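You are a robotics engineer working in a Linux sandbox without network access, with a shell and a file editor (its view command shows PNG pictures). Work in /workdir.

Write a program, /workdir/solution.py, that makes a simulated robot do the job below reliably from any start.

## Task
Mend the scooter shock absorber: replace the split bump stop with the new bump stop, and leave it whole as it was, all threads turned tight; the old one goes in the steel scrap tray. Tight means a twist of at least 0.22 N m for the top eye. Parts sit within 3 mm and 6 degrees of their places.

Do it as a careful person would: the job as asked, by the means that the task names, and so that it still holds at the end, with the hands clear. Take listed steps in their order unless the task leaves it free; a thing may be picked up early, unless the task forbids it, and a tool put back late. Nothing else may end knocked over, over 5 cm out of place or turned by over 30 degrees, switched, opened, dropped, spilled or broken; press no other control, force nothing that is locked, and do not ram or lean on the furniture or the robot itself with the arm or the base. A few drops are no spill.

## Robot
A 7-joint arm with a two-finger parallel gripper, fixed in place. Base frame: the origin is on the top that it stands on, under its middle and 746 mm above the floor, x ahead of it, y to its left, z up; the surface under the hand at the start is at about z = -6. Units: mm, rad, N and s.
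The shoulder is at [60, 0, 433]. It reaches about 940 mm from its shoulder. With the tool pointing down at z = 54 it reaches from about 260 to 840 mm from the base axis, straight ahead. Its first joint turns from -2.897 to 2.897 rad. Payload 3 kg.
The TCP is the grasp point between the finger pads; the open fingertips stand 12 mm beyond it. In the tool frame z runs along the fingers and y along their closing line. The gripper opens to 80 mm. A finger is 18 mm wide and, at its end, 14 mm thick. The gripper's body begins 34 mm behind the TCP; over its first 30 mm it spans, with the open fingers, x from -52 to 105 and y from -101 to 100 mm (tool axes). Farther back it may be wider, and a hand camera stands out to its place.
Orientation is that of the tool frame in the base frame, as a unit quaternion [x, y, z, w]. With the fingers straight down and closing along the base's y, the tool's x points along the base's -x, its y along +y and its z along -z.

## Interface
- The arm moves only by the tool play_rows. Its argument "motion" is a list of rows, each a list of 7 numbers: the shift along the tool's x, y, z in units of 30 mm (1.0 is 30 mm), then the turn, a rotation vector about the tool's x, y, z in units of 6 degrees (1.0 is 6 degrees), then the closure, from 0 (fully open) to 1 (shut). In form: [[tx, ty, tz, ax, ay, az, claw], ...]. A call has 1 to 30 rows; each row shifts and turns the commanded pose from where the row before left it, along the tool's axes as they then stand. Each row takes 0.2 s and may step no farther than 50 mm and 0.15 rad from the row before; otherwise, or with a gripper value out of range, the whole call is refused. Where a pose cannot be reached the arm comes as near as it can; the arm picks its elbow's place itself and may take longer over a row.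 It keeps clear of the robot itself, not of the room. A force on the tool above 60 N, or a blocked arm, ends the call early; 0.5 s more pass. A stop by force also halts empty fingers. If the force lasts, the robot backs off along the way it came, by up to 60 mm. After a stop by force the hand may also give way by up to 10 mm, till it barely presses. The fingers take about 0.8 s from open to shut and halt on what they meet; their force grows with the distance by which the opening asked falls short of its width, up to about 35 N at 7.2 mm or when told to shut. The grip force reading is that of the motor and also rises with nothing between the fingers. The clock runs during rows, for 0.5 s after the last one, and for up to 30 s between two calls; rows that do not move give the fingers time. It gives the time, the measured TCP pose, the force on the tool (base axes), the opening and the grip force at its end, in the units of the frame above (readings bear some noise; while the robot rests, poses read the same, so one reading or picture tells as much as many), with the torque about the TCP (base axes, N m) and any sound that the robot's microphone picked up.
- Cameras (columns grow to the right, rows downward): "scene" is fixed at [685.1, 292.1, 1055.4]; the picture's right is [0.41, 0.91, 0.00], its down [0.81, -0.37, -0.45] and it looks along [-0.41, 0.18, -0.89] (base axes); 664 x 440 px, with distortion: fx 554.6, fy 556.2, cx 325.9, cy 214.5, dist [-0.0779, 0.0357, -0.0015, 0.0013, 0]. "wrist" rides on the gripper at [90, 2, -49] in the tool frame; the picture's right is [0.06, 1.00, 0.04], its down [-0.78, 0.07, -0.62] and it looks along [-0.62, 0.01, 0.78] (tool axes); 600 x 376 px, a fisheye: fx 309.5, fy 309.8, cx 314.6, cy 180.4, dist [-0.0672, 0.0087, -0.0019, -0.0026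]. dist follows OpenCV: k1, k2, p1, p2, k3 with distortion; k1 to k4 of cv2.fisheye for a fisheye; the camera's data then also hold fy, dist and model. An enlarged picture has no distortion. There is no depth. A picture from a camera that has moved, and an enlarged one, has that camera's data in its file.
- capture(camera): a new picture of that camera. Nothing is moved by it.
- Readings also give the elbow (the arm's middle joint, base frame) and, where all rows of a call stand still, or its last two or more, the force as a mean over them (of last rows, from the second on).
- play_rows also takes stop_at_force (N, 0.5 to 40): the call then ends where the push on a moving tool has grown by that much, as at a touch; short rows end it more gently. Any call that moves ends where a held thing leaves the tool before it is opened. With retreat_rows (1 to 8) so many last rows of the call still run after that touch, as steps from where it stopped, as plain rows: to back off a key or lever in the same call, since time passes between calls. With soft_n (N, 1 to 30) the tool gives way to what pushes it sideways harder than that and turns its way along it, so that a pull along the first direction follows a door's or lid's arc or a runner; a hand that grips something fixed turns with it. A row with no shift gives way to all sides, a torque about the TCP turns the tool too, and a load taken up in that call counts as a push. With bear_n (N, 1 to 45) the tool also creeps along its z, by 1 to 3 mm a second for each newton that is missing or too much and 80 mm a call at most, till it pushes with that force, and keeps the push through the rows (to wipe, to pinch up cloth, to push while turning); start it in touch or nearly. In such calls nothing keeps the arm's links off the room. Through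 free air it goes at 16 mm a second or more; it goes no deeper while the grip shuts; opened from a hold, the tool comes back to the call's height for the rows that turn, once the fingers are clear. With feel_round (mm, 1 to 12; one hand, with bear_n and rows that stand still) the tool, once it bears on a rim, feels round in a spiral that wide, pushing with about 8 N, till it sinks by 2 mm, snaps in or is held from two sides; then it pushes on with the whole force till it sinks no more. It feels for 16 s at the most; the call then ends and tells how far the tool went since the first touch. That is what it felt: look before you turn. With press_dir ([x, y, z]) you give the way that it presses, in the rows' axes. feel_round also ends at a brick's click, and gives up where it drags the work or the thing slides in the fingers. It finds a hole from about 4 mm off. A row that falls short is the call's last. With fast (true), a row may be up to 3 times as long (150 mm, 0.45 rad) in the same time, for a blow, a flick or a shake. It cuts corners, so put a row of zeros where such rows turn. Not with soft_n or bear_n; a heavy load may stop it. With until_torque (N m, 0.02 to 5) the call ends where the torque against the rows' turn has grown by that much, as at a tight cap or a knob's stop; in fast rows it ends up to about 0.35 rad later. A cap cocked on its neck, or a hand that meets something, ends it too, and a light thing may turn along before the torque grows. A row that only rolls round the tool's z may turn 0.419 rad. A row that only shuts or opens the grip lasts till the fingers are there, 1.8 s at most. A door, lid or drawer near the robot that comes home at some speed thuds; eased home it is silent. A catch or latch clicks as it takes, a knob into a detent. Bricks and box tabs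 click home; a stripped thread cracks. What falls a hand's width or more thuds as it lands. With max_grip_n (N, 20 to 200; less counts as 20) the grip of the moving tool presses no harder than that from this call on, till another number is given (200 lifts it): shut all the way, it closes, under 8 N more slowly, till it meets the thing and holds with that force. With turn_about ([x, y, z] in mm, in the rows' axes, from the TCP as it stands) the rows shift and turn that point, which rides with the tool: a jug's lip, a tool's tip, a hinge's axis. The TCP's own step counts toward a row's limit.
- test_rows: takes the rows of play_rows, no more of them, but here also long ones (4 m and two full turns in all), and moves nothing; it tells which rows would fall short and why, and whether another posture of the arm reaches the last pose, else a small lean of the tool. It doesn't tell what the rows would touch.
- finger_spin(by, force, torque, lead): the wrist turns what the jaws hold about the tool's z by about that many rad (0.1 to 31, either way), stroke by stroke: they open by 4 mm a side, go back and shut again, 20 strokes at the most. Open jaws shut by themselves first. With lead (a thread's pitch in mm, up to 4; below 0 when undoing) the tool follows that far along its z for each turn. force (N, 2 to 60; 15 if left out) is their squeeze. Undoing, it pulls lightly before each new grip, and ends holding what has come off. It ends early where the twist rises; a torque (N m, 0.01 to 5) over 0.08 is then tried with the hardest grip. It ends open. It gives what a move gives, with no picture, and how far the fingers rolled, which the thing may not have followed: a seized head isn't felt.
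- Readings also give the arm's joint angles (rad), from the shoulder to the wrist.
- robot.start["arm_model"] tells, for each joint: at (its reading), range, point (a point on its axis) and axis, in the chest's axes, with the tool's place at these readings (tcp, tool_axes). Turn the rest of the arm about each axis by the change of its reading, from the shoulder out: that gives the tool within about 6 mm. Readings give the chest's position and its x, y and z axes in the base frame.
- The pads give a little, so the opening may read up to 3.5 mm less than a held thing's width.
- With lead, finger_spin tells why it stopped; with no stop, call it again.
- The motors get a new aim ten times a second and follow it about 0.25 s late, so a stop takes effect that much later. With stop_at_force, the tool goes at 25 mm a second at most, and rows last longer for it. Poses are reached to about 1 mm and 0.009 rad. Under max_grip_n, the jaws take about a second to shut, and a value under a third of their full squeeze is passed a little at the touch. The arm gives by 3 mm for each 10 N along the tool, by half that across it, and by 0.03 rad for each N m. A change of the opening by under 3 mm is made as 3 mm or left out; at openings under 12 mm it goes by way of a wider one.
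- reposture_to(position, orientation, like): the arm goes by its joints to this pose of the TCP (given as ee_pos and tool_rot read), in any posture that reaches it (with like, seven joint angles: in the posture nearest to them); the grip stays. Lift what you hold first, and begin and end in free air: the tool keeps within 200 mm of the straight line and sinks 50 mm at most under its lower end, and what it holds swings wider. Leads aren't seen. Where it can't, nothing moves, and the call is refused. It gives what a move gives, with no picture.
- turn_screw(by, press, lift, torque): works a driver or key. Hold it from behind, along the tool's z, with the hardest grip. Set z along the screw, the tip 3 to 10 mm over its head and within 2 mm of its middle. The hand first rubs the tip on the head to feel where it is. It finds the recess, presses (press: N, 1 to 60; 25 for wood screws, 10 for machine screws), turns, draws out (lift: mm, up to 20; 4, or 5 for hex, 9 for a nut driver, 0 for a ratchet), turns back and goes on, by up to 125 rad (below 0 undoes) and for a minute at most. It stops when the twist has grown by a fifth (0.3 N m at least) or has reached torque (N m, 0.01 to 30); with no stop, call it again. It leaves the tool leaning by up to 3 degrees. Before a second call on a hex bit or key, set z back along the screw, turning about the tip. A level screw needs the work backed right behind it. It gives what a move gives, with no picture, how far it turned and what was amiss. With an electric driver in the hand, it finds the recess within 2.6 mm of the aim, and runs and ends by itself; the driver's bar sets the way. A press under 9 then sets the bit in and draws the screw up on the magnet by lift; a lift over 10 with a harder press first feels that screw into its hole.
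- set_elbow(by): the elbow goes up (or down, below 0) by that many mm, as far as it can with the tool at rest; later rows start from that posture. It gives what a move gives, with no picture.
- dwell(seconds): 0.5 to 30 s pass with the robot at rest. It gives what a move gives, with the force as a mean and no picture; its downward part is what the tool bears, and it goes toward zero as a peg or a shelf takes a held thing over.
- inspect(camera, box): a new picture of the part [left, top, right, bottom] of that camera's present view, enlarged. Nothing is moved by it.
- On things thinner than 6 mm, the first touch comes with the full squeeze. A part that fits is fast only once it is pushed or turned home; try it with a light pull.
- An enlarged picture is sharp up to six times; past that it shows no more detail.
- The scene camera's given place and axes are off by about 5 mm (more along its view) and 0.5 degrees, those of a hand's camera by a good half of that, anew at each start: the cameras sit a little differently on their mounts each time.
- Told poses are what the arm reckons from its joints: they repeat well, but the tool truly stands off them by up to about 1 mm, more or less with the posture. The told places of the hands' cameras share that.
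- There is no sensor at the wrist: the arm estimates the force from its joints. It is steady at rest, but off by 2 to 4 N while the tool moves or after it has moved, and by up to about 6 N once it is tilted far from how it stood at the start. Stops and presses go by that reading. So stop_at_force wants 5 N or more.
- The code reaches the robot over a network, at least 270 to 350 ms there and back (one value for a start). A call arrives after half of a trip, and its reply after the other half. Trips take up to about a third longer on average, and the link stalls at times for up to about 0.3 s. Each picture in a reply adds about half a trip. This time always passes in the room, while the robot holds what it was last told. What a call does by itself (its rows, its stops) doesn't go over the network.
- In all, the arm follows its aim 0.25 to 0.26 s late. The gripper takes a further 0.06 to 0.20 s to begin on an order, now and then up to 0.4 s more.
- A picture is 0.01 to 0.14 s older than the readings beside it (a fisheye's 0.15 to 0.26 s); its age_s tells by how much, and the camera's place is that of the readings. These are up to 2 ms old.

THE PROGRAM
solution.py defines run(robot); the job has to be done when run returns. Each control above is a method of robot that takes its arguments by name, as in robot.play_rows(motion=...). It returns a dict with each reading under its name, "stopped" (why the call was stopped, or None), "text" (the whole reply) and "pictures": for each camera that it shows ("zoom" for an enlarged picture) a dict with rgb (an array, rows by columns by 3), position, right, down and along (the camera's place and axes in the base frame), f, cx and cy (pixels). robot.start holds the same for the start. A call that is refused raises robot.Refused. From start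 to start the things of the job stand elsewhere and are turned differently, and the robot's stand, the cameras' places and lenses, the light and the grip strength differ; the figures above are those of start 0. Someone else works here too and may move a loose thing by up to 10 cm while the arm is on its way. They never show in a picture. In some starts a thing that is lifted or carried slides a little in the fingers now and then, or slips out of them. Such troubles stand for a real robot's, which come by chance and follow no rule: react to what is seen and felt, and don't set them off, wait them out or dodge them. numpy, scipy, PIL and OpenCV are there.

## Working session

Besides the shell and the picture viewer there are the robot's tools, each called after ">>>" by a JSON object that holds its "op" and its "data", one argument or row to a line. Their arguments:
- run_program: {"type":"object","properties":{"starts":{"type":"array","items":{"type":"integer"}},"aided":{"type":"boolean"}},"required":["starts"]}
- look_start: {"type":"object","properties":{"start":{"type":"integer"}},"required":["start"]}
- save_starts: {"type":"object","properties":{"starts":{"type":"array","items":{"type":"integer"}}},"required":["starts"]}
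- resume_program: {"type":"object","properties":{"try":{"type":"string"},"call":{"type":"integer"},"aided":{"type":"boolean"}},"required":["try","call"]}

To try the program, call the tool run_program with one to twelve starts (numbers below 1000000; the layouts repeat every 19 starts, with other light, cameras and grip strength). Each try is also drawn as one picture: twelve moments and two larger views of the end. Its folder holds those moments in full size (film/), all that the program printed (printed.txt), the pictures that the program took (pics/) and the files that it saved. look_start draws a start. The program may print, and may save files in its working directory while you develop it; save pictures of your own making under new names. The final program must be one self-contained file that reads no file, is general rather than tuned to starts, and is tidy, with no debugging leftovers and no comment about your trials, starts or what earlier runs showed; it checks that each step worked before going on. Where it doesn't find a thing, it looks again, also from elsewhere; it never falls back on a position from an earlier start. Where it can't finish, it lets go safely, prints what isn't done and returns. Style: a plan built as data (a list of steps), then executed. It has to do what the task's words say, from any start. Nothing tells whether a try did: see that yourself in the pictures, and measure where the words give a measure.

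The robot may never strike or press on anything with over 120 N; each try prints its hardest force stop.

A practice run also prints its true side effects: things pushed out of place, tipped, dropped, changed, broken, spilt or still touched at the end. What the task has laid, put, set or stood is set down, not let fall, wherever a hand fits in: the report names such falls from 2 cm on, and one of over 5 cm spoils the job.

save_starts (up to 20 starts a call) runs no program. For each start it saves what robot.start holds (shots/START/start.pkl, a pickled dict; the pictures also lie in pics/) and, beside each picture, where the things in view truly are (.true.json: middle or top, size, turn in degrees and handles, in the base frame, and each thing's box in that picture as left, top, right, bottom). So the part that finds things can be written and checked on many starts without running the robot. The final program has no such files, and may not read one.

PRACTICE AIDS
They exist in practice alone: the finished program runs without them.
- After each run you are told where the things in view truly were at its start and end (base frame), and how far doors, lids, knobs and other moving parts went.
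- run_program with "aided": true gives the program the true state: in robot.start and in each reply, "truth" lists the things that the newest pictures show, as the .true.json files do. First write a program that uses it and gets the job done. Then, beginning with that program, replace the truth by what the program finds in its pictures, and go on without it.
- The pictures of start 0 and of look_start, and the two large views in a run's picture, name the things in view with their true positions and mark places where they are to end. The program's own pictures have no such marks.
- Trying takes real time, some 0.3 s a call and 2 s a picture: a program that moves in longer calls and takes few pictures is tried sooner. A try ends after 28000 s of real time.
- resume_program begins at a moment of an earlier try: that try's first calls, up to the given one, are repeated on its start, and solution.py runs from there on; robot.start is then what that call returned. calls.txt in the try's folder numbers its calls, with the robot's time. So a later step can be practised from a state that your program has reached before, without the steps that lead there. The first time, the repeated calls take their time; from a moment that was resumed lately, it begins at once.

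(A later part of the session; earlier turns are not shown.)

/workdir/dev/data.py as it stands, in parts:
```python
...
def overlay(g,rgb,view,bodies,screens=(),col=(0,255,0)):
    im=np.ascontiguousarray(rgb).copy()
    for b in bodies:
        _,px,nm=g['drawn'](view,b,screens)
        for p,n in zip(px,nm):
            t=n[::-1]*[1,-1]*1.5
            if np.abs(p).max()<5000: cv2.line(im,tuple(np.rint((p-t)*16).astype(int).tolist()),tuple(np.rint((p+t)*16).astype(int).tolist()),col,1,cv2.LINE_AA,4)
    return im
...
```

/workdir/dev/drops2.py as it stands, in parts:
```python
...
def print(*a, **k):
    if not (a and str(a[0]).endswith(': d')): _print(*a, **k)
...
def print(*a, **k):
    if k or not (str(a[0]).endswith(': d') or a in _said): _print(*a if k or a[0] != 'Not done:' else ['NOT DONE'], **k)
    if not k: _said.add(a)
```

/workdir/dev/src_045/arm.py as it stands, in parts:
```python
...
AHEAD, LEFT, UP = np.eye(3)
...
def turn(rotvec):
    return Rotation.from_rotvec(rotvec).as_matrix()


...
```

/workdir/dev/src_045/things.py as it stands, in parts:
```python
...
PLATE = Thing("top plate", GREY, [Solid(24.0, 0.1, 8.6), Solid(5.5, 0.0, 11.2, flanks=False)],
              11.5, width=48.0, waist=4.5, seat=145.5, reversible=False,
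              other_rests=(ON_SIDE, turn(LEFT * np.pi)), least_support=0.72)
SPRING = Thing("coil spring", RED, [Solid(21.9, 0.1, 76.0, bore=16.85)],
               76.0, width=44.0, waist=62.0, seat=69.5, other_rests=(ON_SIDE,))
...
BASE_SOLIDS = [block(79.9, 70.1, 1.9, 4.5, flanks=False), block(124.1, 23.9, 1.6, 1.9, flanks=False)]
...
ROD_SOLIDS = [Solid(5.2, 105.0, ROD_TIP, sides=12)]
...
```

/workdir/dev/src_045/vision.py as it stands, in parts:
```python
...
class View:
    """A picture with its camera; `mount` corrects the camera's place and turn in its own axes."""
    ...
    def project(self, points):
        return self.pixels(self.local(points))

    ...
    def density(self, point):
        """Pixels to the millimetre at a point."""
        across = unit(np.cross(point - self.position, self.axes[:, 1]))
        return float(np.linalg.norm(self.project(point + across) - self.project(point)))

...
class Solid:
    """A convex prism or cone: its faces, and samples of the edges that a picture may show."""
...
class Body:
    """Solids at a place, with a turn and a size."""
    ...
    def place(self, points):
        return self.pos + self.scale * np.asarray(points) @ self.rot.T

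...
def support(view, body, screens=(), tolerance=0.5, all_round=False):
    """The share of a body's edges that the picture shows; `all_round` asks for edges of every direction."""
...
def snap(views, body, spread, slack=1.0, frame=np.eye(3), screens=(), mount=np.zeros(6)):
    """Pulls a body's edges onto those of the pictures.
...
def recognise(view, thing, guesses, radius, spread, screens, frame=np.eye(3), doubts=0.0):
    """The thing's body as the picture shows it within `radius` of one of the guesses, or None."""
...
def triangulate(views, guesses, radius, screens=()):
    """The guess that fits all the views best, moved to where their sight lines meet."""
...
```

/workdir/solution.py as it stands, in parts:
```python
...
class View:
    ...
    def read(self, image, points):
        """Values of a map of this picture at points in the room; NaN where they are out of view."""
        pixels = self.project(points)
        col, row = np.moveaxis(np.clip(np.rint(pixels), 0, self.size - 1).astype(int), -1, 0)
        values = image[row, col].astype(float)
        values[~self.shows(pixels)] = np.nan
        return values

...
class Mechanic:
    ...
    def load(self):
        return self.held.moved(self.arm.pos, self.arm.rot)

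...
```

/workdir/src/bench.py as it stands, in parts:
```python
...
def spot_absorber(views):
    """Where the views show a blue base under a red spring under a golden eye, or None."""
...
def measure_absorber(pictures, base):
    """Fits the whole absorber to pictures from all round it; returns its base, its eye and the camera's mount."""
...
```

>>> {"op": "run_program", "data": {
  "starts": [524,525,526,527,528,529,530,31415,27182,161803,141421,577215]
}}

```text
start 524: the program ran to its end; ended at 1158 s after 624 calls; force stops 0; side effects: none; picture: runs/048_start524/film.png
truly, at the start (base frame, mm): spring seat middle [308.0, 398.0, 54.0], turned 42.0 degrees; new bump stop middle [455.0, 569.0, 1.0], turned -102.0 degrees; dust sleeve middle [308.0, 398.0, 91.0], turned 42.0 degrees; coil spring middle [308.0, 398.0, 95.0], turned 42.0 degrees; top plate middle [308.0, 398.0, 136.0], turned 42.0 degrees; top eye middle [308.0, 398.0, 163.0], turned 42.0 degrees; scrap top [522.0, 509.0, -4.0], turned -45.0 degrees
truly, at the end (base frame, mm): spring seat middle [308.0, 399.0, 54.0], turned 42.0 degrees; coil spring middle [309.0, 398.0, 95.0], turned 48.0 degrees; top plate middle [309.0, 399.0, 136.0], turned 44.0 degrees; top eye middle [308.0, 398.0, 163.0], turned 43.0 degrees; split bump stop middle [533.0, 508.0, 5.0], turned -18.0 degrees; scrap top [523.0, 509.0, -4.0], turned -45.0 degrees; leaflet middle [178.0, 672.0, 128.0], turned 52.0 degrees; steel scrap tray middle [523.0, 509.0, 5.0], turned -45.0 degrees
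The shock absorber is mended.

start 525: the program ran to its end; ended at 1160 s after 590 calls; force stops 1, the hardest at 60 N; side effects: none; picture: runs/048_start525/film.png
truly, at the start (base frame, mm): spring seat middle [299.0, 352.0, 54.0], turned 41.0 degrees; new bump stop middle [434.0, 483.0, 1.0], turned -74.0 degrees; dust sleeve middle [299.0, 352.0, 92.0], turned 41.0 degrees; coil spring middle [299.0, 352.0, 95.0], turned 41.0 degrees; top plate middle [299.0, 352.0, 137.0], turned 41.0 degrees; top eye middle [299.0, 352.0, 165.0], turned 41.0 degrees; scrap top [473.0, 409.0, -4.0], turned 41.0 degrees
truly, at the end (base frame, mm): spring seat middle [299.0, 352.0, 54.0], turned 41.0 degrees; dust sleeve middle [300.0, 352.0, 92.0], turned 39.0 degrees; coil spring middle [301.0, 352.0, 95.0], turned -18.0 degrees; top plate middle [300.0, 352.0, 137.0], turned 35.0 degrees; top eye middle [299.0, 352.0, 165.0], turned 42.0 degrees; split bump stop middle [471.0, 420.0, 4.0], turned 47.0 degrees; scrap top [473.0, 409.0, -4.0], turned 41.0 degrees; steel scrap tray middle [473.0, 409.0, 4.0], turned 41.0 degrees
take off the coil spring: the part slipped out of the fingers
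The shock absorber is mended.

start 526: the program ran to its end; ended at 1138 s after 572 calls; force stops 0; side effects: none; picture: runs/048_start526/film.png
truly, at the start (base frame, mm): spring seat middle [320.0, 455.0, 55.0], turned 43.0 degrees; new bump stop middle [223.0, 361.0, 2.0], turned -1.0 degrees; coil spring middle [320.0, 455.0, 95.0], turned 43.0 degrees; top plate middle [320.0, 455.0, 137.0], turned 43.0 degrees; top eye middle [320.0, 455.0, 165.0], turned 170.0 degrees; scrap top [438.0, 600.0, -2.0], turned -104.0 degrees
truly, at the end (base frame, mm): coil spring middle [322.0, 454.0, 95.0], turned 42.0 degrees; top plate middle [320.0, 455.0, 136.0], turned 56.0 degrees; top eye middle [320.0, 455.0, 164.0], turned 44.0 degrees; split bump stop middle [441.0, 607.0, 6.0], turned 43.0 degrees; scrap top [438.0, 600.0, -2.0], turned -104.0 degrees; leaflet middle [135.0, 682.0, 128.0], turned 51.0 degrees; steel scrap tray middle [438.0, 600.0, 6.0], turned -104.0 degrees
The shock absorber is mended.

start 527: the program ran to its end; ended at 1190 s after 603 calls; force stops 0; side effects: none; picture: runs/048_start527/film.png
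truly, at the start (base frame, mm): spring seat middle [240.0, 497.0, 61.0], turned 49.0 degrees; new bump stop middle [482.0, 552.0, 1.0], turned -89.0 degrees; dust sleeve middle [240.0, 497.0, 103.0], turned 49.0 degrees; coil spring middle [240.0, 497.0, 107.0], turned 49.0 degrees; top plate middle [240.0, 497.0, 154.0], turned 49.0 degrees; top eye middle [240.0, 497.0, 185.0], turned 49.0 degrees; scrap top [366.0, 648.0, -5.0], turned -180.0 degrees
truly, at the end (base frame, mm): spring seat middle [240.0, 497.0, 61.0], turned 49.0 degrees; coil spring middle [240.0, 497.0, 107.0], turned -110.0 degrees; top plate middle [240.0, 498.0, 154.0], turned 45.0 degrees; top eye middle [240.0, 497.0, 185.0], turned 50.0 degrees; split bump stop middle [368.0, 653.0, 5.0], turned 48.0 degrees; scrap top [366.0, 649.0, -5.0], turned -180.0 degrees; leaflet middle [130.0, 704.0, 123.0], turned 47.0 degrees; steel scrap tray middle [366.0, 649.0, 3.0], turned -180.0 degrees
fit the coil spring: the part slipped out of the fingers
The shock absorber is mended.

start 528: the program ran to its end; ended at 858 s after 451 calls; force stops 0; side effects: none; picture: runs/048_start528/film.png
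truly, at the start (base frame, mm): spring seat middle [156.0, 461.0, 65.0], turned 46.0 degrees; new bump stop middle [161.0, 577.0, 6.0], turned -152.0 degrees; dust sleeve middle [156.0, 461.0, 106.0], turned 46.0 degrees; coil spring middle [156.0, 461.0, 110.0], turned 46.0 degrees; top plate middle [156.0, 461.0, 156.0], turned 46.0 degrees; top eye middle [156.0, 461.0, 186.0], turned 46.0 degrees; scrap top [384.0, 424.0, 0.0], turned -178.0 degrees
truly, at the end (base frame, mm): spring seat middle [156.0, 461.0, 65.0], turned 46.0 degrees; coil spring middle [157.0, 461.0, 110.0], turned 44.0 degrees; top plate middle [156.0, 461.0, 156.0], turned 50.0 degrees; top eye middle [156.0, 461.0, 186.0], turned 47.0 degrees; split bump stop middle [400.0, 428.0, 10.0], turned -41.0 degrees; scrap top [384.0, 424.0, 0.0], turned -178.0 degrees; leaflet middle [10.0, 685.0, 125.0], turned 67.0 degrees
The shock absorber is mended.

start 529: the program ran to its end; ended at 1197 s after 599 calls; force stops 1, the hardest at 60 N; side effects: none; picture: runs/048_start529/film.png
truly, at the start (base frame, mm): spring seat middle [394.0, 87.0, 62.0], turned -2.0 degrees; new bump stop middle [454.0, 8.0, 4.0], turned -28.0 degrees; dust sleeve middle [394.0, 87.0, 102.0], turned -2.0 degrees; coil spring middle [394.0, 87.0, 106.0], turned -2.0 degrees; top plate middle [394.0, 87.0, 151.0], turned -2.0 degrees; top eye middle [394.0, 87.0, 183.0], turned 25.0 degrees; scrap top [545.0, -40.0, -2.0], turned -133.0 degrees; leaflet middle [325.0, 386.0, 135.0], turned -6.0 degrees
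truly, at the end (base frame, mm): spring seat middle [394.0, 87.0, 62.0], turned -2.0 degrees; coil spring middle [392.0, 87.0, 106.0], turned 53.0 degrees; top plate middle [393.0, 87.0, 151.0], turned 30.0 degrees; top eye middle [394.0, 87.0, 181.0], turned -2.0 degrees; split bump stop middle [552.0, -39.0, 7.0], turned -17.0 degrees; scrap top [545.0, -40.0, -2.0], turned -133.0 degrees; steel scrap tray middle [545.0, -40.0, 6.0], turned -133.0 degrees
take off the coil spring: the part slipped out of the fingers
The shock absorber is mended.

start 530: the program ran to its end; ended at 1106 s after 560 calls; force stops 0; side effects: none; picture: runs/048_start530/film.png
truly, at the start (base frame, mm): spring seat middle [361.0, 333.0, 66.0], turned 40.0 degrees; new bump stop middle [543.0, 405.0, 7.0], turned 171.0 degrees; dust sleeve middle [361.0, 333.0, 106.0], turned 40.0 degrees; coil spring middle [361.0, 333.0, 110.0], turned 40.0 degrees; top plate middle [361.0, 333.0, 156.0], turned 40.0 degrees; top eye middle [361.0, 333.0, 186.0], turned -108.0 degrees; scrap top [604.0, 475.0, 2.0], turned 151.0 degrees
truly, at the end (base frame, mm): spring seat middle [361.0, 333.0, 65.0], turned 40.0 degrees; coil spring middle [361.0, 333.0, 110.0], turned 33.0 degrees; top plate middle [362.0, 332.0, 155.0], turned 54.0 degrees; top eye middle [361.0, 333.0, 185.0], turned 41.0 degrees; split bump stop middle [615.0, 483.0, 11.0], turned 32.0 degrees; scrap top [605.0, 475.0, 2.0], turned 151.0 degrees; leaflet middle [230.0, 492.0, 125.0], turned 59.0 degrees; steel scrap tray middle [605.0, 475.0, 10.0], turned 151.0 degrees
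The shock absorber is mended.

start 31415: the program ran to its end; ended at 1114 s after 550 calls; force stops 0; side effects: none; picture: runs/048_start31415/film.png
truly, at the start (base frame, mm): spring seat middle [262.0, 388.0, 58.0], turned 50.0 degrees; new bump stop middle [426.0, 481.0, 6.0], turned -125.0 degrees; coil spring middle [262.0, 388.0, 98.0], turned 50.0 degrees; top plate middle [262.0, 388.0, 138.0], turned 50.0 degrees; top eye middle [262.0, 388.0, 165.0], turned 50.0 degrees; scrap top [492.0, 593.0, 1.0], turned -64.0 degrees; leaflet middle [146.0, 604.0, 127.0], turned 59.0 degrees
truly, at the end (base frame, mm): spring seat middle [262.0, 388.0, 58.0], turned 50.0 degrees; coil spring middle [261.0, 388.0, 98.0], turned 50.0 degrees; top plate middle [262.0, 387.0, 138.0], turned 80.0 degrees; top eye middle [262.0, 388.0, 165.0], turned 51.0 degrees; split bump stop middle [495.0, 601.0, 10.0], turned 44.0 degrees; scrap top [493.0, 594.0, 1.0], turned -64.0 degrees
take off the coil spring: the part slipped out of the fingers
The shock absorber is mended.

start 27182: the program ran to its end; ended at 1133 s after 584 calls; force stops 0; side effects: none; picture: runs/048_start27182/film.png
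truly, at the start (base frame, mm): spring seat middle [299.0, 352.0, 54.0], turned 41.0 degrees; new bump stop middle [434.0, 483.0, 1.0], turned -74.0 degrees; coil spring middle [299.0, 352.0, 95.0], turned 41.0 degrees; top plate middle [299.0, 352.0, 137.0], turned 41.0 degrees; top eye middle [299.0, 352.0, 165.0], turned 41.0 degrees; scrap top [473.0, 409.0, -4.0], turned 41.0 degrees
truly, at the end (base frame, mm): spring seat middle [299.0, 353.0, 54.0], turned 41.0 degrees; coil spring middle [299.0, 352.0, 95.0], turned 44.0 degrees; top plate middle [299.0, 352.0, 137.0], turned 33.0 degrees; top eye middle [299.0, 352.0, 165.0], turned 42.0 degrees; split bump stop middle [474.0, 414.0, 4.0], turned 51.0 degrees; scrap top [473.0, 409.0, -4.0], turned 41.0 degrees; steel scrap tray middle [473.0, 409.0, 4.0], turned 41.0 degrees
The shock absorber is mended.

start 161803: the program ran to its end; ended at 1060 s after 553 calls; force stops 0; side effects: none; picture: runs/048_start161803/film.png
truly, at the start (base frame, mm): spring seat middle [292.0, 449.0, 65.0], turned 41.0 degrees; new bump stop middle [521.0, 495.0, 6.0], turned -148.0 degrees; coil spring middle [292.0, 449.0, 110.0], turned 41.0 degrees; top plate middle [292.0, 449.0, 157.0], turned 41.0 degrees; top eye middle [292.0, 449.0, 187.0], turned 41.0 degrees; scrap top [391.0, 613.0, 0.0], turned -64.0 degrees
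truly, at the end (base frame, mm): spring seat middle [292.0, 449.0, 65.0], turned 41.0 degrees; coil spring middle [295.0, 448.0, 110.0], turned 89.0 degrees; top plate middle [292.0, 449.0, 156.0], turned 43.0 degrees; top eye middle [292.0, 449.0, 187.0], turned 42.0 degrees; split bump stop middle [396.0, 621.0, 10.0], turned 34.0 degrees; scrap top [391.0, 613.0, 0.0], turned -64.0 degrees; steel scrap tray middle [391.0, 613.0, 8.0], turned -64.0 degrees; leaflet middle [95.0, 648.0, 123.0], turned 34.0 degrees
take off the coil spring: the part slipped out of the fingers
The shock absorber is mended.

start 141421: the program ran to its end; ended at 1104 s after 579 calls; force stops 0; side effects: none; picture: runs/048_start141421/film.png
truly, at the start (base frame, mm): spring seat middle [283.0, 281.0, 59.0], turned 40.0 degrees; new bump stop middle [335.0, 391.0, 1.0], turned -155.0 degrees; dust sleeve middle [283.0, 281.0, 99.0], turned 40.0 degrees; coil spring middle [283.0, 281.0, 103.0], turned 40.0 degrees; top plate middle [283.0, 281.0, 148.0], turned 40.0 degrees; top eye middle [283.0, 281.0, 177.0], turned 40.0 degrees; scrap top [508.0, 321.0, -4.0], turned 104.0 degrees; leaflet middle [89.0, 494.0, 128.0], turned 26.0 degrees
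truly, at the end (base frame, mm): spring seat middle [284.0, 281.0, 59.0], turned 40.0 degrees; coil spring middle [283.0, 282.0, 103.0], turned -8.0 degrees; top plate middle [283.0, 280.0, 148.0], turned 27.0 degrees; top eye middle [283.0, 281.0, 177.0], turned -138.0 degrees; split bump stop middle [517.0, 325.0, 5.0], turned 16.0 degrees; scrap top [508.0, 321.0, -4.0], turned 104.0 degrees; steel scrap tray middle [508.0, 321.0, 4.0], turned 104.0 degrees; leaflet middle [89.0, 494.0, 128.0], turned 26.0 degrees
unscrew the top eye: the part slipped out of the fingers
take off the coil spring: the part slipped out of the fingers
The shock absorber is mended.

start 577215: the program ran to its end; ended at 1113 s after 568 calls; force stops 0; side effects: none; picture: runs/048_start577215/film.png
truly, at the start (base frame, mm): spring seat middle [240.0, 497.0, 61.0], turned 49.0 degrees; new bump stop middle [482.0, 552.0, 1.0], turned -89.0 degrees; dust sleeve middle [240.0, 497.0, 103.0], turned 49.0 degrees; coil spring middle [240.0, 497.0, 107.0], turned 49.0 degrees; top plate middle [240.0, 497.0, 154.0], turned 49.0 degrees; top eye middle [240.0, 497.0, 185.0], turned 49.0 degrees; scrap top [366.0, 648.0, -5.0], turned -180.0 degrees
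truly, at the end (base frame, mm): spring seat middle [240.0, 497.0, 61.0], turned 49.0 degrees; coil spring middle [240.0, 498.0, 107.0], turned 55.0 degrees; top plate middle [240.0, 498.0, 154.0], turned 37.0 degrees; top eye middle [240.0, 497.0, 185.0], turned 50.0 degrees; split bump stop middle [367.0, 662.0, 5.0], turned 51.0 degrees; scrap top [367.0, 649.0, -5.0], turned -180.0 degrees; leaflet middle [130.0, 704.0, 123.0], turned 47.0 degrees; steel scrap tray middle [367.0, 649.0, 3.0], turned -180.0 degrees
The shock absorber is mended.
```

```bash
cd /workdir && cmp solution.py dev/solution_047.py; cat > dev/t66.py <<'EOF'
"""spring offset over time (aided runs)"""
import sys,glob,pickle,numpy as np,re
for pre in sys.argv[1:]:
  for d in sorted(glob.glob(f'/workdir/runs/{pre}_*')):
    try:
        if 'mended' not in open(d+'/printed.txt').read(): continue
    except OSError: continue
    L=open(d+'/log.txt').read()
    fs={int(f.split('/')[-1][1:-4]):f for f in glob.glob(d+'/c*.pkl')}
    n0=int(re.findall(r'STEP fit the top plate call (\d+)',L)[0]); n1=int(re.findall(r'STEP (?:screw the top eye on tight|fit the top eye) call (\d+)',L)[0])
    first=None; out=[]
    for n in sorted(fs):
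        if first is not None and n<n0: continue
        T={t['name']:t for t in pickle.load(open(fs[n],'rb'))['truth'] or []}
        if 'coil spring' not in T: continue
        c=np.array(T['coil spring']['centre'])
        if first is None: first=c; continue
        s=('P' if n0<n<=n1 else 'E' if n>n1 else 'S')+'%d,%d'%tuple((c-first)[:2])
        if not out or out[-1][1:]!=s[1:]: out.append(s)
    seg=L[L.rindex('STEP fit the coil spring'):L.index('STEP fit the top plate')]
    print(d.split('/')[-1],'lean',re.findall(r'CHOSE.*lean (\S+)',seg)[-1:],re.findall(r'ROD(\S+) coil',seg)[-1],' '.join(out))
EOF
python3 dev/t66.py 019 034 042 043 044 045 046 | tr -d "'" | cut -c1-150; grep -h slipped runs/0{19,22,23,34,40,42,43,47,48}_*/printed.txt | cut -d: -f1 | sort | uniq -c
```

```text
019_start39 lean [-0.01] [0.1,0.0,-0.5] S0,0
019_start40 lean [-0.0] [-0.7,0.6,-0.2] S0,1
019_start41 lean [-0.0] [1.9,-0.5,0.2] S2,0
019_start43 lean [-0.0] [0.9,-0.7,-0.0] S1,0
019_start44 lean [0.0] [-0.3,0.6,0.2] S0,1
019_start45 lean [-0.01] [0.1,0.3,0.1] S0,1
019_start46 lean [0.01] [-0.7,-0.2,0.1] S-1,0
019_start47 lean [-0.0] [0.7,-0.4,0.3] S1,0
019_start48 lean [0.0] [0.5,-0.2,0.5] S0,1
019_start49 lean [0.0] [-1.0,0.2,0.1] S-1,1
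019_start50 lean [-0.0] [0.2,-0.9,0.1] S1,-1
034_start11082 lean [-0.01] [-0.2,0.6,-0.2] S0,1 E0,3
034_start218 lean [-0.0] [0.7,0.6,-0.1] S0,1
034_start238 lean [-0.0] [0.8,0.3,0.3] S1,1
034_start281 lean [-0.0] [0.4,-0.5,0.4] S0,0
034_start294 lean [-0.0] [0.7,-0.6,0.4] S1,0
034_start33 lean [-0.01] [0.1,0.7,0.6] S0,2
034_start332 lean [-0.0] [0.1,-0.4,-0.0] S0,0
034_start34 lean [0.0] [-0.2,0.0,0.3] S0,0
034_start370 lean [-0.0] [0.1,-0.3,0.2] S0,0
034_start389 lean [0.0] [-0.8,-0.4,-0.2] S-1,0 E-1,-1
034_start7078 lean [0.0] [0.8,-0.6,-0.4] S1,0
042_start109 lean [0.0] [0.2,0.2,0.9] S0,1
042_start140 lean [-0.0] [0.5,-0.4,0.5] S0,0
042_start502 lean [0.0] [0.2,-0.5,0.6] S0,-1
042_start509 lean [-0.0] [-0.0,0.2,0.4] S0,0 P0,1
043_start0 lean [-0.0] [1.0,0.4,-0.2] S1,1
043_start28 lean [0.0] [-0.3,-0.4,0.2] S-1,-1
043_start3 lean [-0.01] [0.5,-0.5,-0.1] S1,0
043_start34 lean [-0.0] [0.7,0.7,0.1] S1,1
043_start509 lean [0.0] [-0.3,-0.8,0.1] S0,-1
043_start54 lean [-0.0] [-0.5,0.4,-0.3] S-1,0
043_start55 lean [0.01] [-0.5,-1.3,-0.4] S0,-2 E-1,-1
043_start56 lean [-0.0] [0.2,0.3,0.4] S1,0
043_start8 lean [-0.0] [-0.0,0.5,0.6] S0,2
044_start10 lean [1.18] [-1.2,1.0,0.5] S-1,2
044_start12 lean [1.17] [0.8,0.5,0.1] S2,1
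045_start0 lean [1.17] [0.8,-0.1,-0.1] S0,0
045_start15 lean [0.0] [-0.8,-0.4,-0.3] S0,0
045_start16 lean [1.17] [-0.2,-0.9,-0.6] S0,-1
045_start2 lean [0.0] [-0.5,-0.3,-0.9] S-1,-2 P-1,0
045_start3 lean [-0.77] [1.3,-0.7,-0.3] S1,0
045_start5 lean [1.17] [-0.2,-1.2,0.2] S0,-1
046_start22 lean [1.17] [1.4,-1.2,0.1] S1,-1 P2,-1
      5 fit the coil spring
      6 fit the dust sleeve
      2 fit the new bump stop
      2 fit the stop ring
      5 fit the top plate
      2 put the split bump stop in the scrap tray
      3 screw the top eye on tight
      6 take off the coil spring
      6 take off the dust sleeve
      8 take off the stop ring
      5 take off the top plate
     11 unscrew the top eye
```

```bash
cd /workdir && cat > dev/t67.py <<'EOF'
import sys,glob,pickle,numpy as np,re
d='/workdir/runs/'+sys.argv[1]; L=open(d+'/log.txt').read()
fs={int(f.split('/')[-1][1:-4]):f for f in glob.glob(d+'/c*.pkl')}
n0=int(re.findall(r'STEP fit the coil spring call (\d+)',L)[0]); last=None
for n in sorted(fs):
    if 12<n<n0: continue
    T={t['name']:t for t in pickle.load(open(fs[n],'rb'))['truth'] or []}
    s=' | '.join(f"{k.split()[1]} {T[k]['centre']} y{T[k]['yaw']} t{T[k]['tilt']}".replace('.0','') for k in ('coil spring','top plate','dust sleeve') if k in T)
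    if 'coil spring' in T and s!=last: print(n,s); last=s
print(re.findall(r'STEP (.*?) call (\d+)',L)[-5:])
EOF
python3 dev/t67.py 034_start11082 | cut -c1-170; grep -n "# > \|BORNE" runs/034_start11082/log.txt | tail -16 | tr -d '\n' | cut -c1-700; echo; grep "^ *[0-9]* " runs/034_start11082/log.txt | grep -v pic | tail -150 | awk 'NR%6==0' | cut -c1-130
```

```text
2 spring [303, 276, 97] y39 t0 | plate [303, 276, 140] y39 t0
283 spring [440, 224, 28] y50 t0 | plate [379, 153, -4] y21 t0 | sleeve [304, 276, 93] y35 t0
288 spring [440, 224, 28] y50 t0 | plate [379, 153, -4] y21 t0
300 spring [304, 277, 222] y38 t0 | plate [379, 153, -4] y21 t0 | sleeve [304, 276, 93] y35 t0
310 spring [303, 277, 97] y38 t0 | plate [379, 153, -4] y21 t0 | sleeve [304, 277, 93] y35 t0
315 spring [303, 277, 97] y38 t0 | plate [379, 153, -4] y21 t0
327 spring [303, 277, 97] y38 t0 | plate [304, 278, 190] y43 t0 | sleeve [304, 277, 93] y35 t0
339 spring [303, 277, 97] y38 t0 | plate [303, 277, 140] y44 t0 | sleeve [304, 277, 93] y35 t0
345 spring [303, 277, 97] y38 t0 | plate [303, 277, 140] y44 t0
372 spring [303, 277, 97] y38 t0 | plate [303, 277, 140] y44 t0 | sleeve [304, 277, 93] y35 t0
375 spring [303, 277, 97] y38 t0 | plate [303, 277, 140] y44 t0
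511 spring [303, 279, 97] y40 t0 | plate [303, 276, 140] y46 t0
[('fit the coil spring', '283'), ('fit the top plate', '310'), ('screw the top eye on tight', '339'), ('screw the top eye on tight', '357'), ('take the hand clear and loo
503:   # > recover511:   # > take_stock top eye531:   # > take top eye545:   # > lift547:   # > put_on_rod565:   # > let_go571:   # > take top eye581:   # > screw_home636:   # BORNE 0.535 yaw -21.9637:   # > unscrew 18.23147888268852681:   # > let_go687:   # > take top eye697:   # > screw_home747:   # BORNE 0.595 yaw -131.8749:   # > let_go756:   # > take_stock

442 [1] t=867 p=[302.5,276.3,176.0] y=-9.3 tl=0.4 F=[-4.4,-3.8,9.0] Tz=-0.1 w=19.7 g=40 
448 [27] until_torque=0.545 t=885 p=[303.3,276.0,175.5] y=-176.6 tl=0.2 F=[3.2,0.5,3.3] Tz=-0.13 w=19.7 g=40 
454 [30] until_torque=0.525 t=908 p=[303.3,276.1,174.8] y=-168.1 tl=0.2 F=[-1.0,-1.4,0.9] Tz=0.18 w=19.7 g=40 
460 [30] until_torque=0.465 t=920 p=[302.7,276.3,174.7] y=-19.0 tl=0.1 F=[0.2,-0.3,0.4] Tz=-0.83 w=19.7 g=39 stopped in row 10: th
   # > unscrew 18.23147888268852
470 [1] max_grip_n=40.0 t=934 p=[302.7,276.1,175.0] y=-175.9 tl=0.1 F=[0.5,-1.4,1.7] Tz=0.02 w=19.7 g=39 
476 [8] t=947 p=[303.5,276.2,176.6] y=4.4 tl=0.1 F=[4.7,-1.5,-0.5] Tz=-0.17 w=19.7 g=36 
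482 [1] t=960 p=[304.2,276.3,176.8] y=4.1 tl=0.4 F=[-0.8,-1.6,-0.3] Tz=-0.2 w=45.9 g=0 
488 [8] t=972 p=[302.9,276.1,177.4] y=-176.1 tl=0.3 F=[0.5,-3.6,1.6] Tz=-0.04 w=45.9 g=0 
494 [2] t=985 p=[302.3,276.3,178.7] y=-175.9 tl=0.1 F=[1.4,-0.1,1.7] Tz=0.02 w=20.7 g=0 
500 [1] t=994 p=[302.0,276.4,179.0] y=4.2 tl=0.2 F=[0.2,-1.6,-1.8] Tz=-0.06 w=45.9 g=0 
506 [2] t=1004 p=[302.3,276.2,188.3] y=10.0 tl=0.2 F=[0.6,-0.7,0.3] Tz=-0.13 w=19.7 g=40 
   # ROD[-0.1,-0.5,4.3] top eye err [-0.0,0.0,0.3] yaw -170.6 tilt 0.3 (0.99, 0.88) true [303,276,173] yaw -170 tilt 0
515 [3] stop_at_force=10 t=1025 p=[302.5,276.2,189.3] y=-170.8 tl=0.2 F=[2.1,-1.5,0.5] Tz=0.1 w=44.9 g=0 
520 [2] t=1032 p=[302.7,275.9,181.1] y=-170.2 tl=0.2 F=[-0.5,-1.7,1.4] Tz=0.01 w=19.7 g=39 
526 [8] t=1043 p=[303.1,276.1,180.0] y=-176.4 tl=0.1 F=[-1.1,-2.3,3.8] Tz=-0.02 w=19.7 g=40 
532 [1] t=1054 p=[303.2,276.0,179.3] y=-175.6 tl=0.1 F=[0.2,-1.5,1.2] Tz=-0.16 w=45.9 g=0 
538 [8] t=1066 p=[303.1,276.0,178.8] y=4.4 tl=0.2 F=[1.0,-1.5,-0.5] Tz=-0.13 w=45.9 g=0 
544 [2] t=1078 p=[303.9,276.2,178.2] y=4.1 tl=0.1 F=[0.1,-0.1,0.5] Tz=-0.19 w=21.8 g=0 
550 [2] t=1088 p=[303.1,276.4,177.3] y=4.0 tl=0.2 F=[0.9,-1.5,0.1] Tz=-0.21 w=20.4 g=0 
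556 [8] t=1109 p=[303.7,276.6,177.1] y=4.1 tl=0.2 F=[-0.1,-1.4,-0.6] Tz=-0.12 w=45.9 g=0 
562 [1] t=1126 p=[303.1,275.8,176.5] y=-125.6 tl=0.3 F=[3.5,-1.0,-0.3] Tz=0.14 w=19.7 g=37 
568 [1] t=1132 p=[303.1,275.8,176.5] y=-131.8 tl=0.1 F=[2.6,-2.7,0.8] Tz=0.57 w=19.7 g=37 
572 [7] t=1140 p=[303.2,275.6,223.5] y=-131.2 tl=0.0 F=[-0.5,-1.4,-0.9] Tz=-0.08 w=36.0 g=0 
   # TABLE split bump stop err [-1.3,1.2,-1.9] yaw -1.1 tilt 0.0 (0.86, 0.9) true [539,346,3] yaw 27 tilt 0
```

```bash
cd /workdir && cat > dev/t68.py <<'EOF'
import sys,glob,json,cv2,numpy as np
rows=[]
for d in sys.argv[1:]:
    Z=[(f,json.load(open(f[:-3]+'json'))) for f in sorted(glob.glob(f'/workdir/runs/{d}/pics/*_zoom.png'),key=lambda f:int(f.split('/')[-1].split('_')[0]))]
    while Z and Z[-1][1]['position'][2]>400: Z.pop()
    last=np.array(Z[-1][1]['position']); f0=Z[-1][1]['f']
    near=[(f,j) for f,j in Z if np.linalg.norm((np.array(j['position'])-last)[:2])<10]
    i=[m for m,(f,j) in enumerate(near) if j['f']>1.5*f0][-1]
    S=[f for f,j in near[i+1:] if j['position'][2]<near[i][1]['position'][2]+6]
    r=np.hstack([cv2.resize(cv2.imread(f),(300,300),interpolation=cv2.INTER_AREA) for f in (S[0],S[-4],S[-3],S[-1],near[-1][0])]); cv2.putText(r,d.split('start')[1],(3,18),0,0.6,(0,255,0),2); rows.append(r)
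cv2.imwrite('/workdir/dev/o.png',np.vstack(rows))
EOF
python3 dev/t68.py 048_start161803 048_start526 047_start512
```

```text
(no output)
```

View /workdir/dev/o.png

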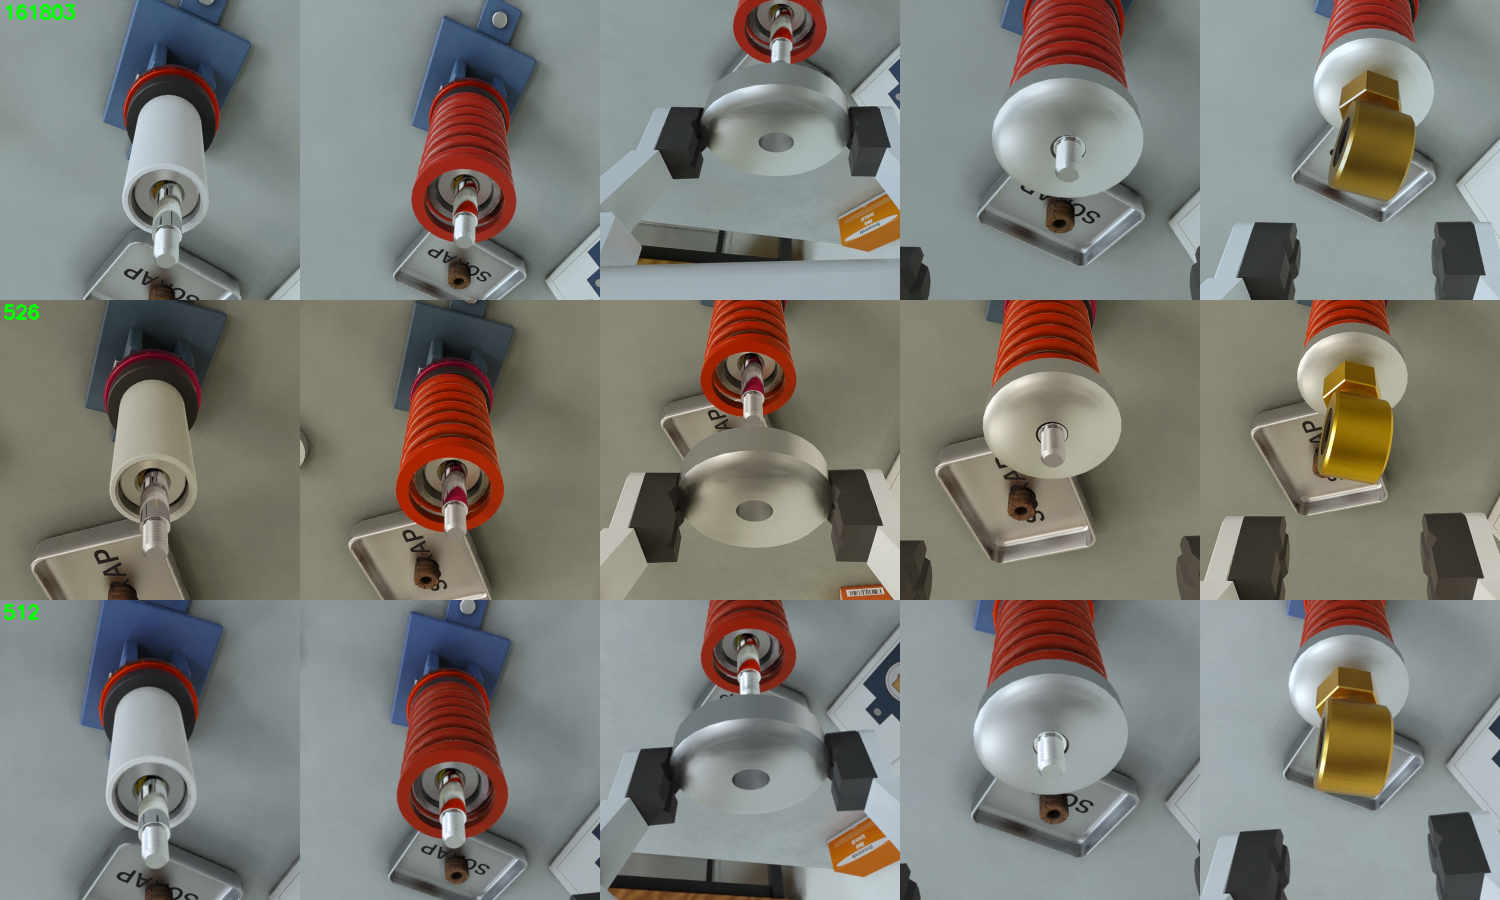

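```bash
cd /workdir && cat > dev/t69.py <<'EOF'
"""unaided runs: redo the survey from the saved pictures and measure the spring's offset from the rod"""
from replay import *
import json
def pic(f):
    j=json.load(open(f[:-3]+'json')); j={k:(np.array(v) if isinstance(v,list) and k!='dist' else v) for k,v in j.items()}; j['rgb']=cv2.imread(f)[...,::-1]; return j
for d in sorted(sum([glob.glob(f'/workdir/runs/{p}') for p in sys.argv[1:]],[])):
    Z=[(f,json.load(open(f[:-3]+'json'))) for f in sorted(glob.glob(d+'/pics/*_zoom.png'),key=lambda f:int(f.split('/')[-1].split('_')[0]))]
    Wd=[pic(f) for f in sorted(glob.glob(d+'/pics/*_wrist.png'),key=lambda f:int(f.split('/')[-1].split('_')[0])) if int(f.split('/')[-1].split('_')[0])<int(Z[0][0].split('/')[-1].split('_')[0])][-3:]
    P=[pic(f) for f,_ in Z[:6]]; middle=spot_absorber([View(p) for p in Wd])
    rough=triangulate([View(p) for p in Wd+P[:1]],[Body(BASE_SOLIDS,middle,turn(UP*a),s) for a in np.arange(0,np.pi,.06) for s in (.9,.95,1,1.05,1.1)],18.,[Body([Solid(28.,45.,200.)],middle)])
    base,eye,mount=measure_absorber(P,rough); rod=Body(ROD_SOLIDS,base.pos,base.rot,base.scale)
    seat=lambda p:Body(p.solids,base.place(UP*p.seat),base.rot,base.scale)
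    while Z and Z[-1][1]['position'][2]>400: Z.pop()
    last=np.array(Z[-1][1]['position']); f0=Z[-1][1]['f']
    near=[(f,j) for f,j in Z if np.linalg.norm((np.array(j['position'])-last)[:2])<10]
    i=[m for m,(f,j) in enumerate(near) if j['f']>1.5*f0][-1]
    S=[(f,j) for f,j in near[i+1:] if j['position'][2]<near[i][1]['position'][2]+6]
    out=[]
    for f,j in S[::-1]:
        v=View(pic(f),mount); b=recognise(v,SPRING,[seat(SPRING)],4.,[.5,.5,4.,.02,.02,.2],[rod])
        if b is not None and support(v,b,[rod])>.7:
            c,_=snap([v],seat(SPRING),[3.,3.],1.5,screens=[rod]); out.append(f'placed {b.pos-seat(SPRING).pos} mid {(b.middle-seat(SPRING).middle)[:2]} flat {(c.pos-seat(SPRING).pos)[:2]}'); break
    for tag,f in (('plate',S[-1][0]),('end',near[-1][0])):
        v=View(pic(f),mount); c,_=snap([v],seat(SPRING),[3.,3.],1.5,screens=[rod,seat(PLATE)]); out.append(f'{tag} {(c.pos-seat(SPRING).pos)[:2]}')
    print(d.split('start')[1],*out,flush=True)
EOF
cd dev; (python3 t69.py '047_*' > /tmp/a.txt 2>&1 &  python3 t69.py '048_*' > /tmp/b.txt 2>&1; wait); cat /tmp/a.txt /tmp/b.txt | cut -c1-150
```

```text
512 placed [-0.1  0.  -0.4] mid [-0.3 -0.3] flat [-0.6 -0.8] plate [0.2 0.2] end [-0.1  0.2]
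513 placed [ 1.  -0.2  0.6] mid [1.1 0.1] flat [1.4 0.7] plate [1.5 1.2] end [1.8 1.2]
514 placed [ 1.5 -0.2 -0.5] mid [ 1.4 -0. ] flat [ 1.1 -0.1] plate [1.2 0.3] end [1.7 2.7]
515 placed [ 0.   0.1 -0.4] mid [-0.1  0.1] flat [-0.4 -0.2] plate [0.  0.3] end [-0.1  0.6]
516 placed [ 0.7 -0.8  0.9] mid [ 0.7 -0.7] flat [ 0.8 -0.3] plate [ 0.8 -0.1] end [1.7 0.8]
517 placed [-0.5  0.5  0.2] mid [-0.3  0.6] flat [0.  0.9] plate [0.4 1.3] end [0.7 1.2]
518 placed [-0.   0.1  0.2] mid [-0.1  0.2] flat [0.  0.5] plate [-0.   0.6] end [1.1 1.1]
519 placed [0.1 0.  0.1] mid [ 0.1 -0.2] flat [ 0.2 -0.3] plate [0.6 0.2] end [0.5 0.3]
520 placed [-0.   0.2 -1. ] mid [-0.1  0.2] flat [-0.4 -0.5] plate [0.  0.1] end [0.3 0.8]
521 placed [ 1.4 -0.8  0.2] mid [ 1.3 -1.1] flat [ 1.2 -1.3] plate [1.7 1.4] end [1.7 1.5]
522 placed [-0.1 -0.5 -0. ] mid [-0.2 -1.2] flat [-0.3 -2. ] plate [ 0.2 -0.2] end [-0.1 -0. ]
523 placed [0.  0.3 0.7] mid [0.1 0.6] flat [0.3 1.4] plate [0.3 1.3] end [0.3 1.7]
141421 placed [-0.   1.1  0.6] mid [0.  1.1] flat [0.3 1.3] plate [0.4 1.5] end [0.2 1.7]
161803 placed [ 0.7 -0.4 -0.2] mid [ 0.5 -0.5] flat [ 0.3 -0.8] plate [0.6 0. ] end [-0.   0.2]
27182 placed [-0.   0.   0.9] mid [-0.2 -0. ] flat [0.1 0.4] plate [-0.3  0.5] end [-0.1  0.3]
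31415 placed [-0.9  0.3  0.1] mid [-0.9  0.3] flat [-0.9  0.3] plate [-0.7  0.6] end [-0.4  0.9]
524 placed [ 0.6 -0.3  0.1] mid [ 0.5 -0.5] flat [ 0.5 -0.5] plate [ 0.7 -0. ] end [0.9 0.2]
525 placed [ 0.8 -0.2  0.5] mid [ 0.8 -0.1] flat [1.1 0.3] plate [0.9 0.6] end [1.3 0.4]
526 placed [ 1.4 -0.6 -0.8] mid [ 1.3 -0.7] flat [ 0.9 -1.2] plate [2.  1.3] end [2.7 2.7]
527 placed [ 0.1 -0.4  0. ] mid [ 0.  -0.7] flat [-0.1 -1. ] plate [ 0.3 -0.5] end [ 0.1 -0.7]
528 placed [ 0.7 -0.  -0.5] mid [ 0.7 -0.2] flat [ 0.7 -0.6] plate [0.9 0.7] end [1.1 0.4]
529 placed [-1.3  0.  -0.8] mid [-1.4 -0. ] flat [-2.  -0.2] plate [-0.7  0.3] end [-0.6  0.2]
530 placed [-0.2 -0.1  0. ] mid [-0.2 -0.2] flat [-0.2 -0.2] plate [-0.1  0.3] end [0.  0.2]
577215 placed [-0.   0.1  0.1] mid [-0.2  0.1] flat [-0.3  0.1] plate [0.1 0.9] end [-0.  1.]
```

```bash
cd /workdir/dev && sed '/^    print(d.split/d' t69.py > t70.py && cat >> t70.py <<'EOF'
    ims=[]
    for f,j in [S[-1]]+[x for x in near[near.index(S[-1])+1:] if abs(x[1]['f']-f0)<0.02*f0]:
        p=pic(f); v=View(p,mount); im=overlay(g,p['rgb'],v,[seat(SPRING)],[seat(PLATE)]); c=v.project(seat(SPRING).place(UP*50)); h=v.density(seat(SPRING).middle)*42
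        M=np.array([[150/h,0,150-c[0]*150/h],[0,150/h,150-c[1]*150/h]]); im=cv2.warpAffine(im,M,(300,300),flags=cv2.INTER_AREA); cv2.putText(im,d.split('start')[1]+' '+f.split('/')[-1][:3],(3,290),0,.6,(0,0,255),2); ims.append(im)
    ims=(ims[:1]+ims[-3:]+[ims[0]*0]*3)[:4]; ROWS=globals().get('ROWS',[])+[np.hstack(ims)]
cv2.imwrite('o.png',np.vstack(ROWS)[...,::-1])
EOF
python3 t70.py 048_start161803 047_start516 047_start512
```

```text
(no output)
```

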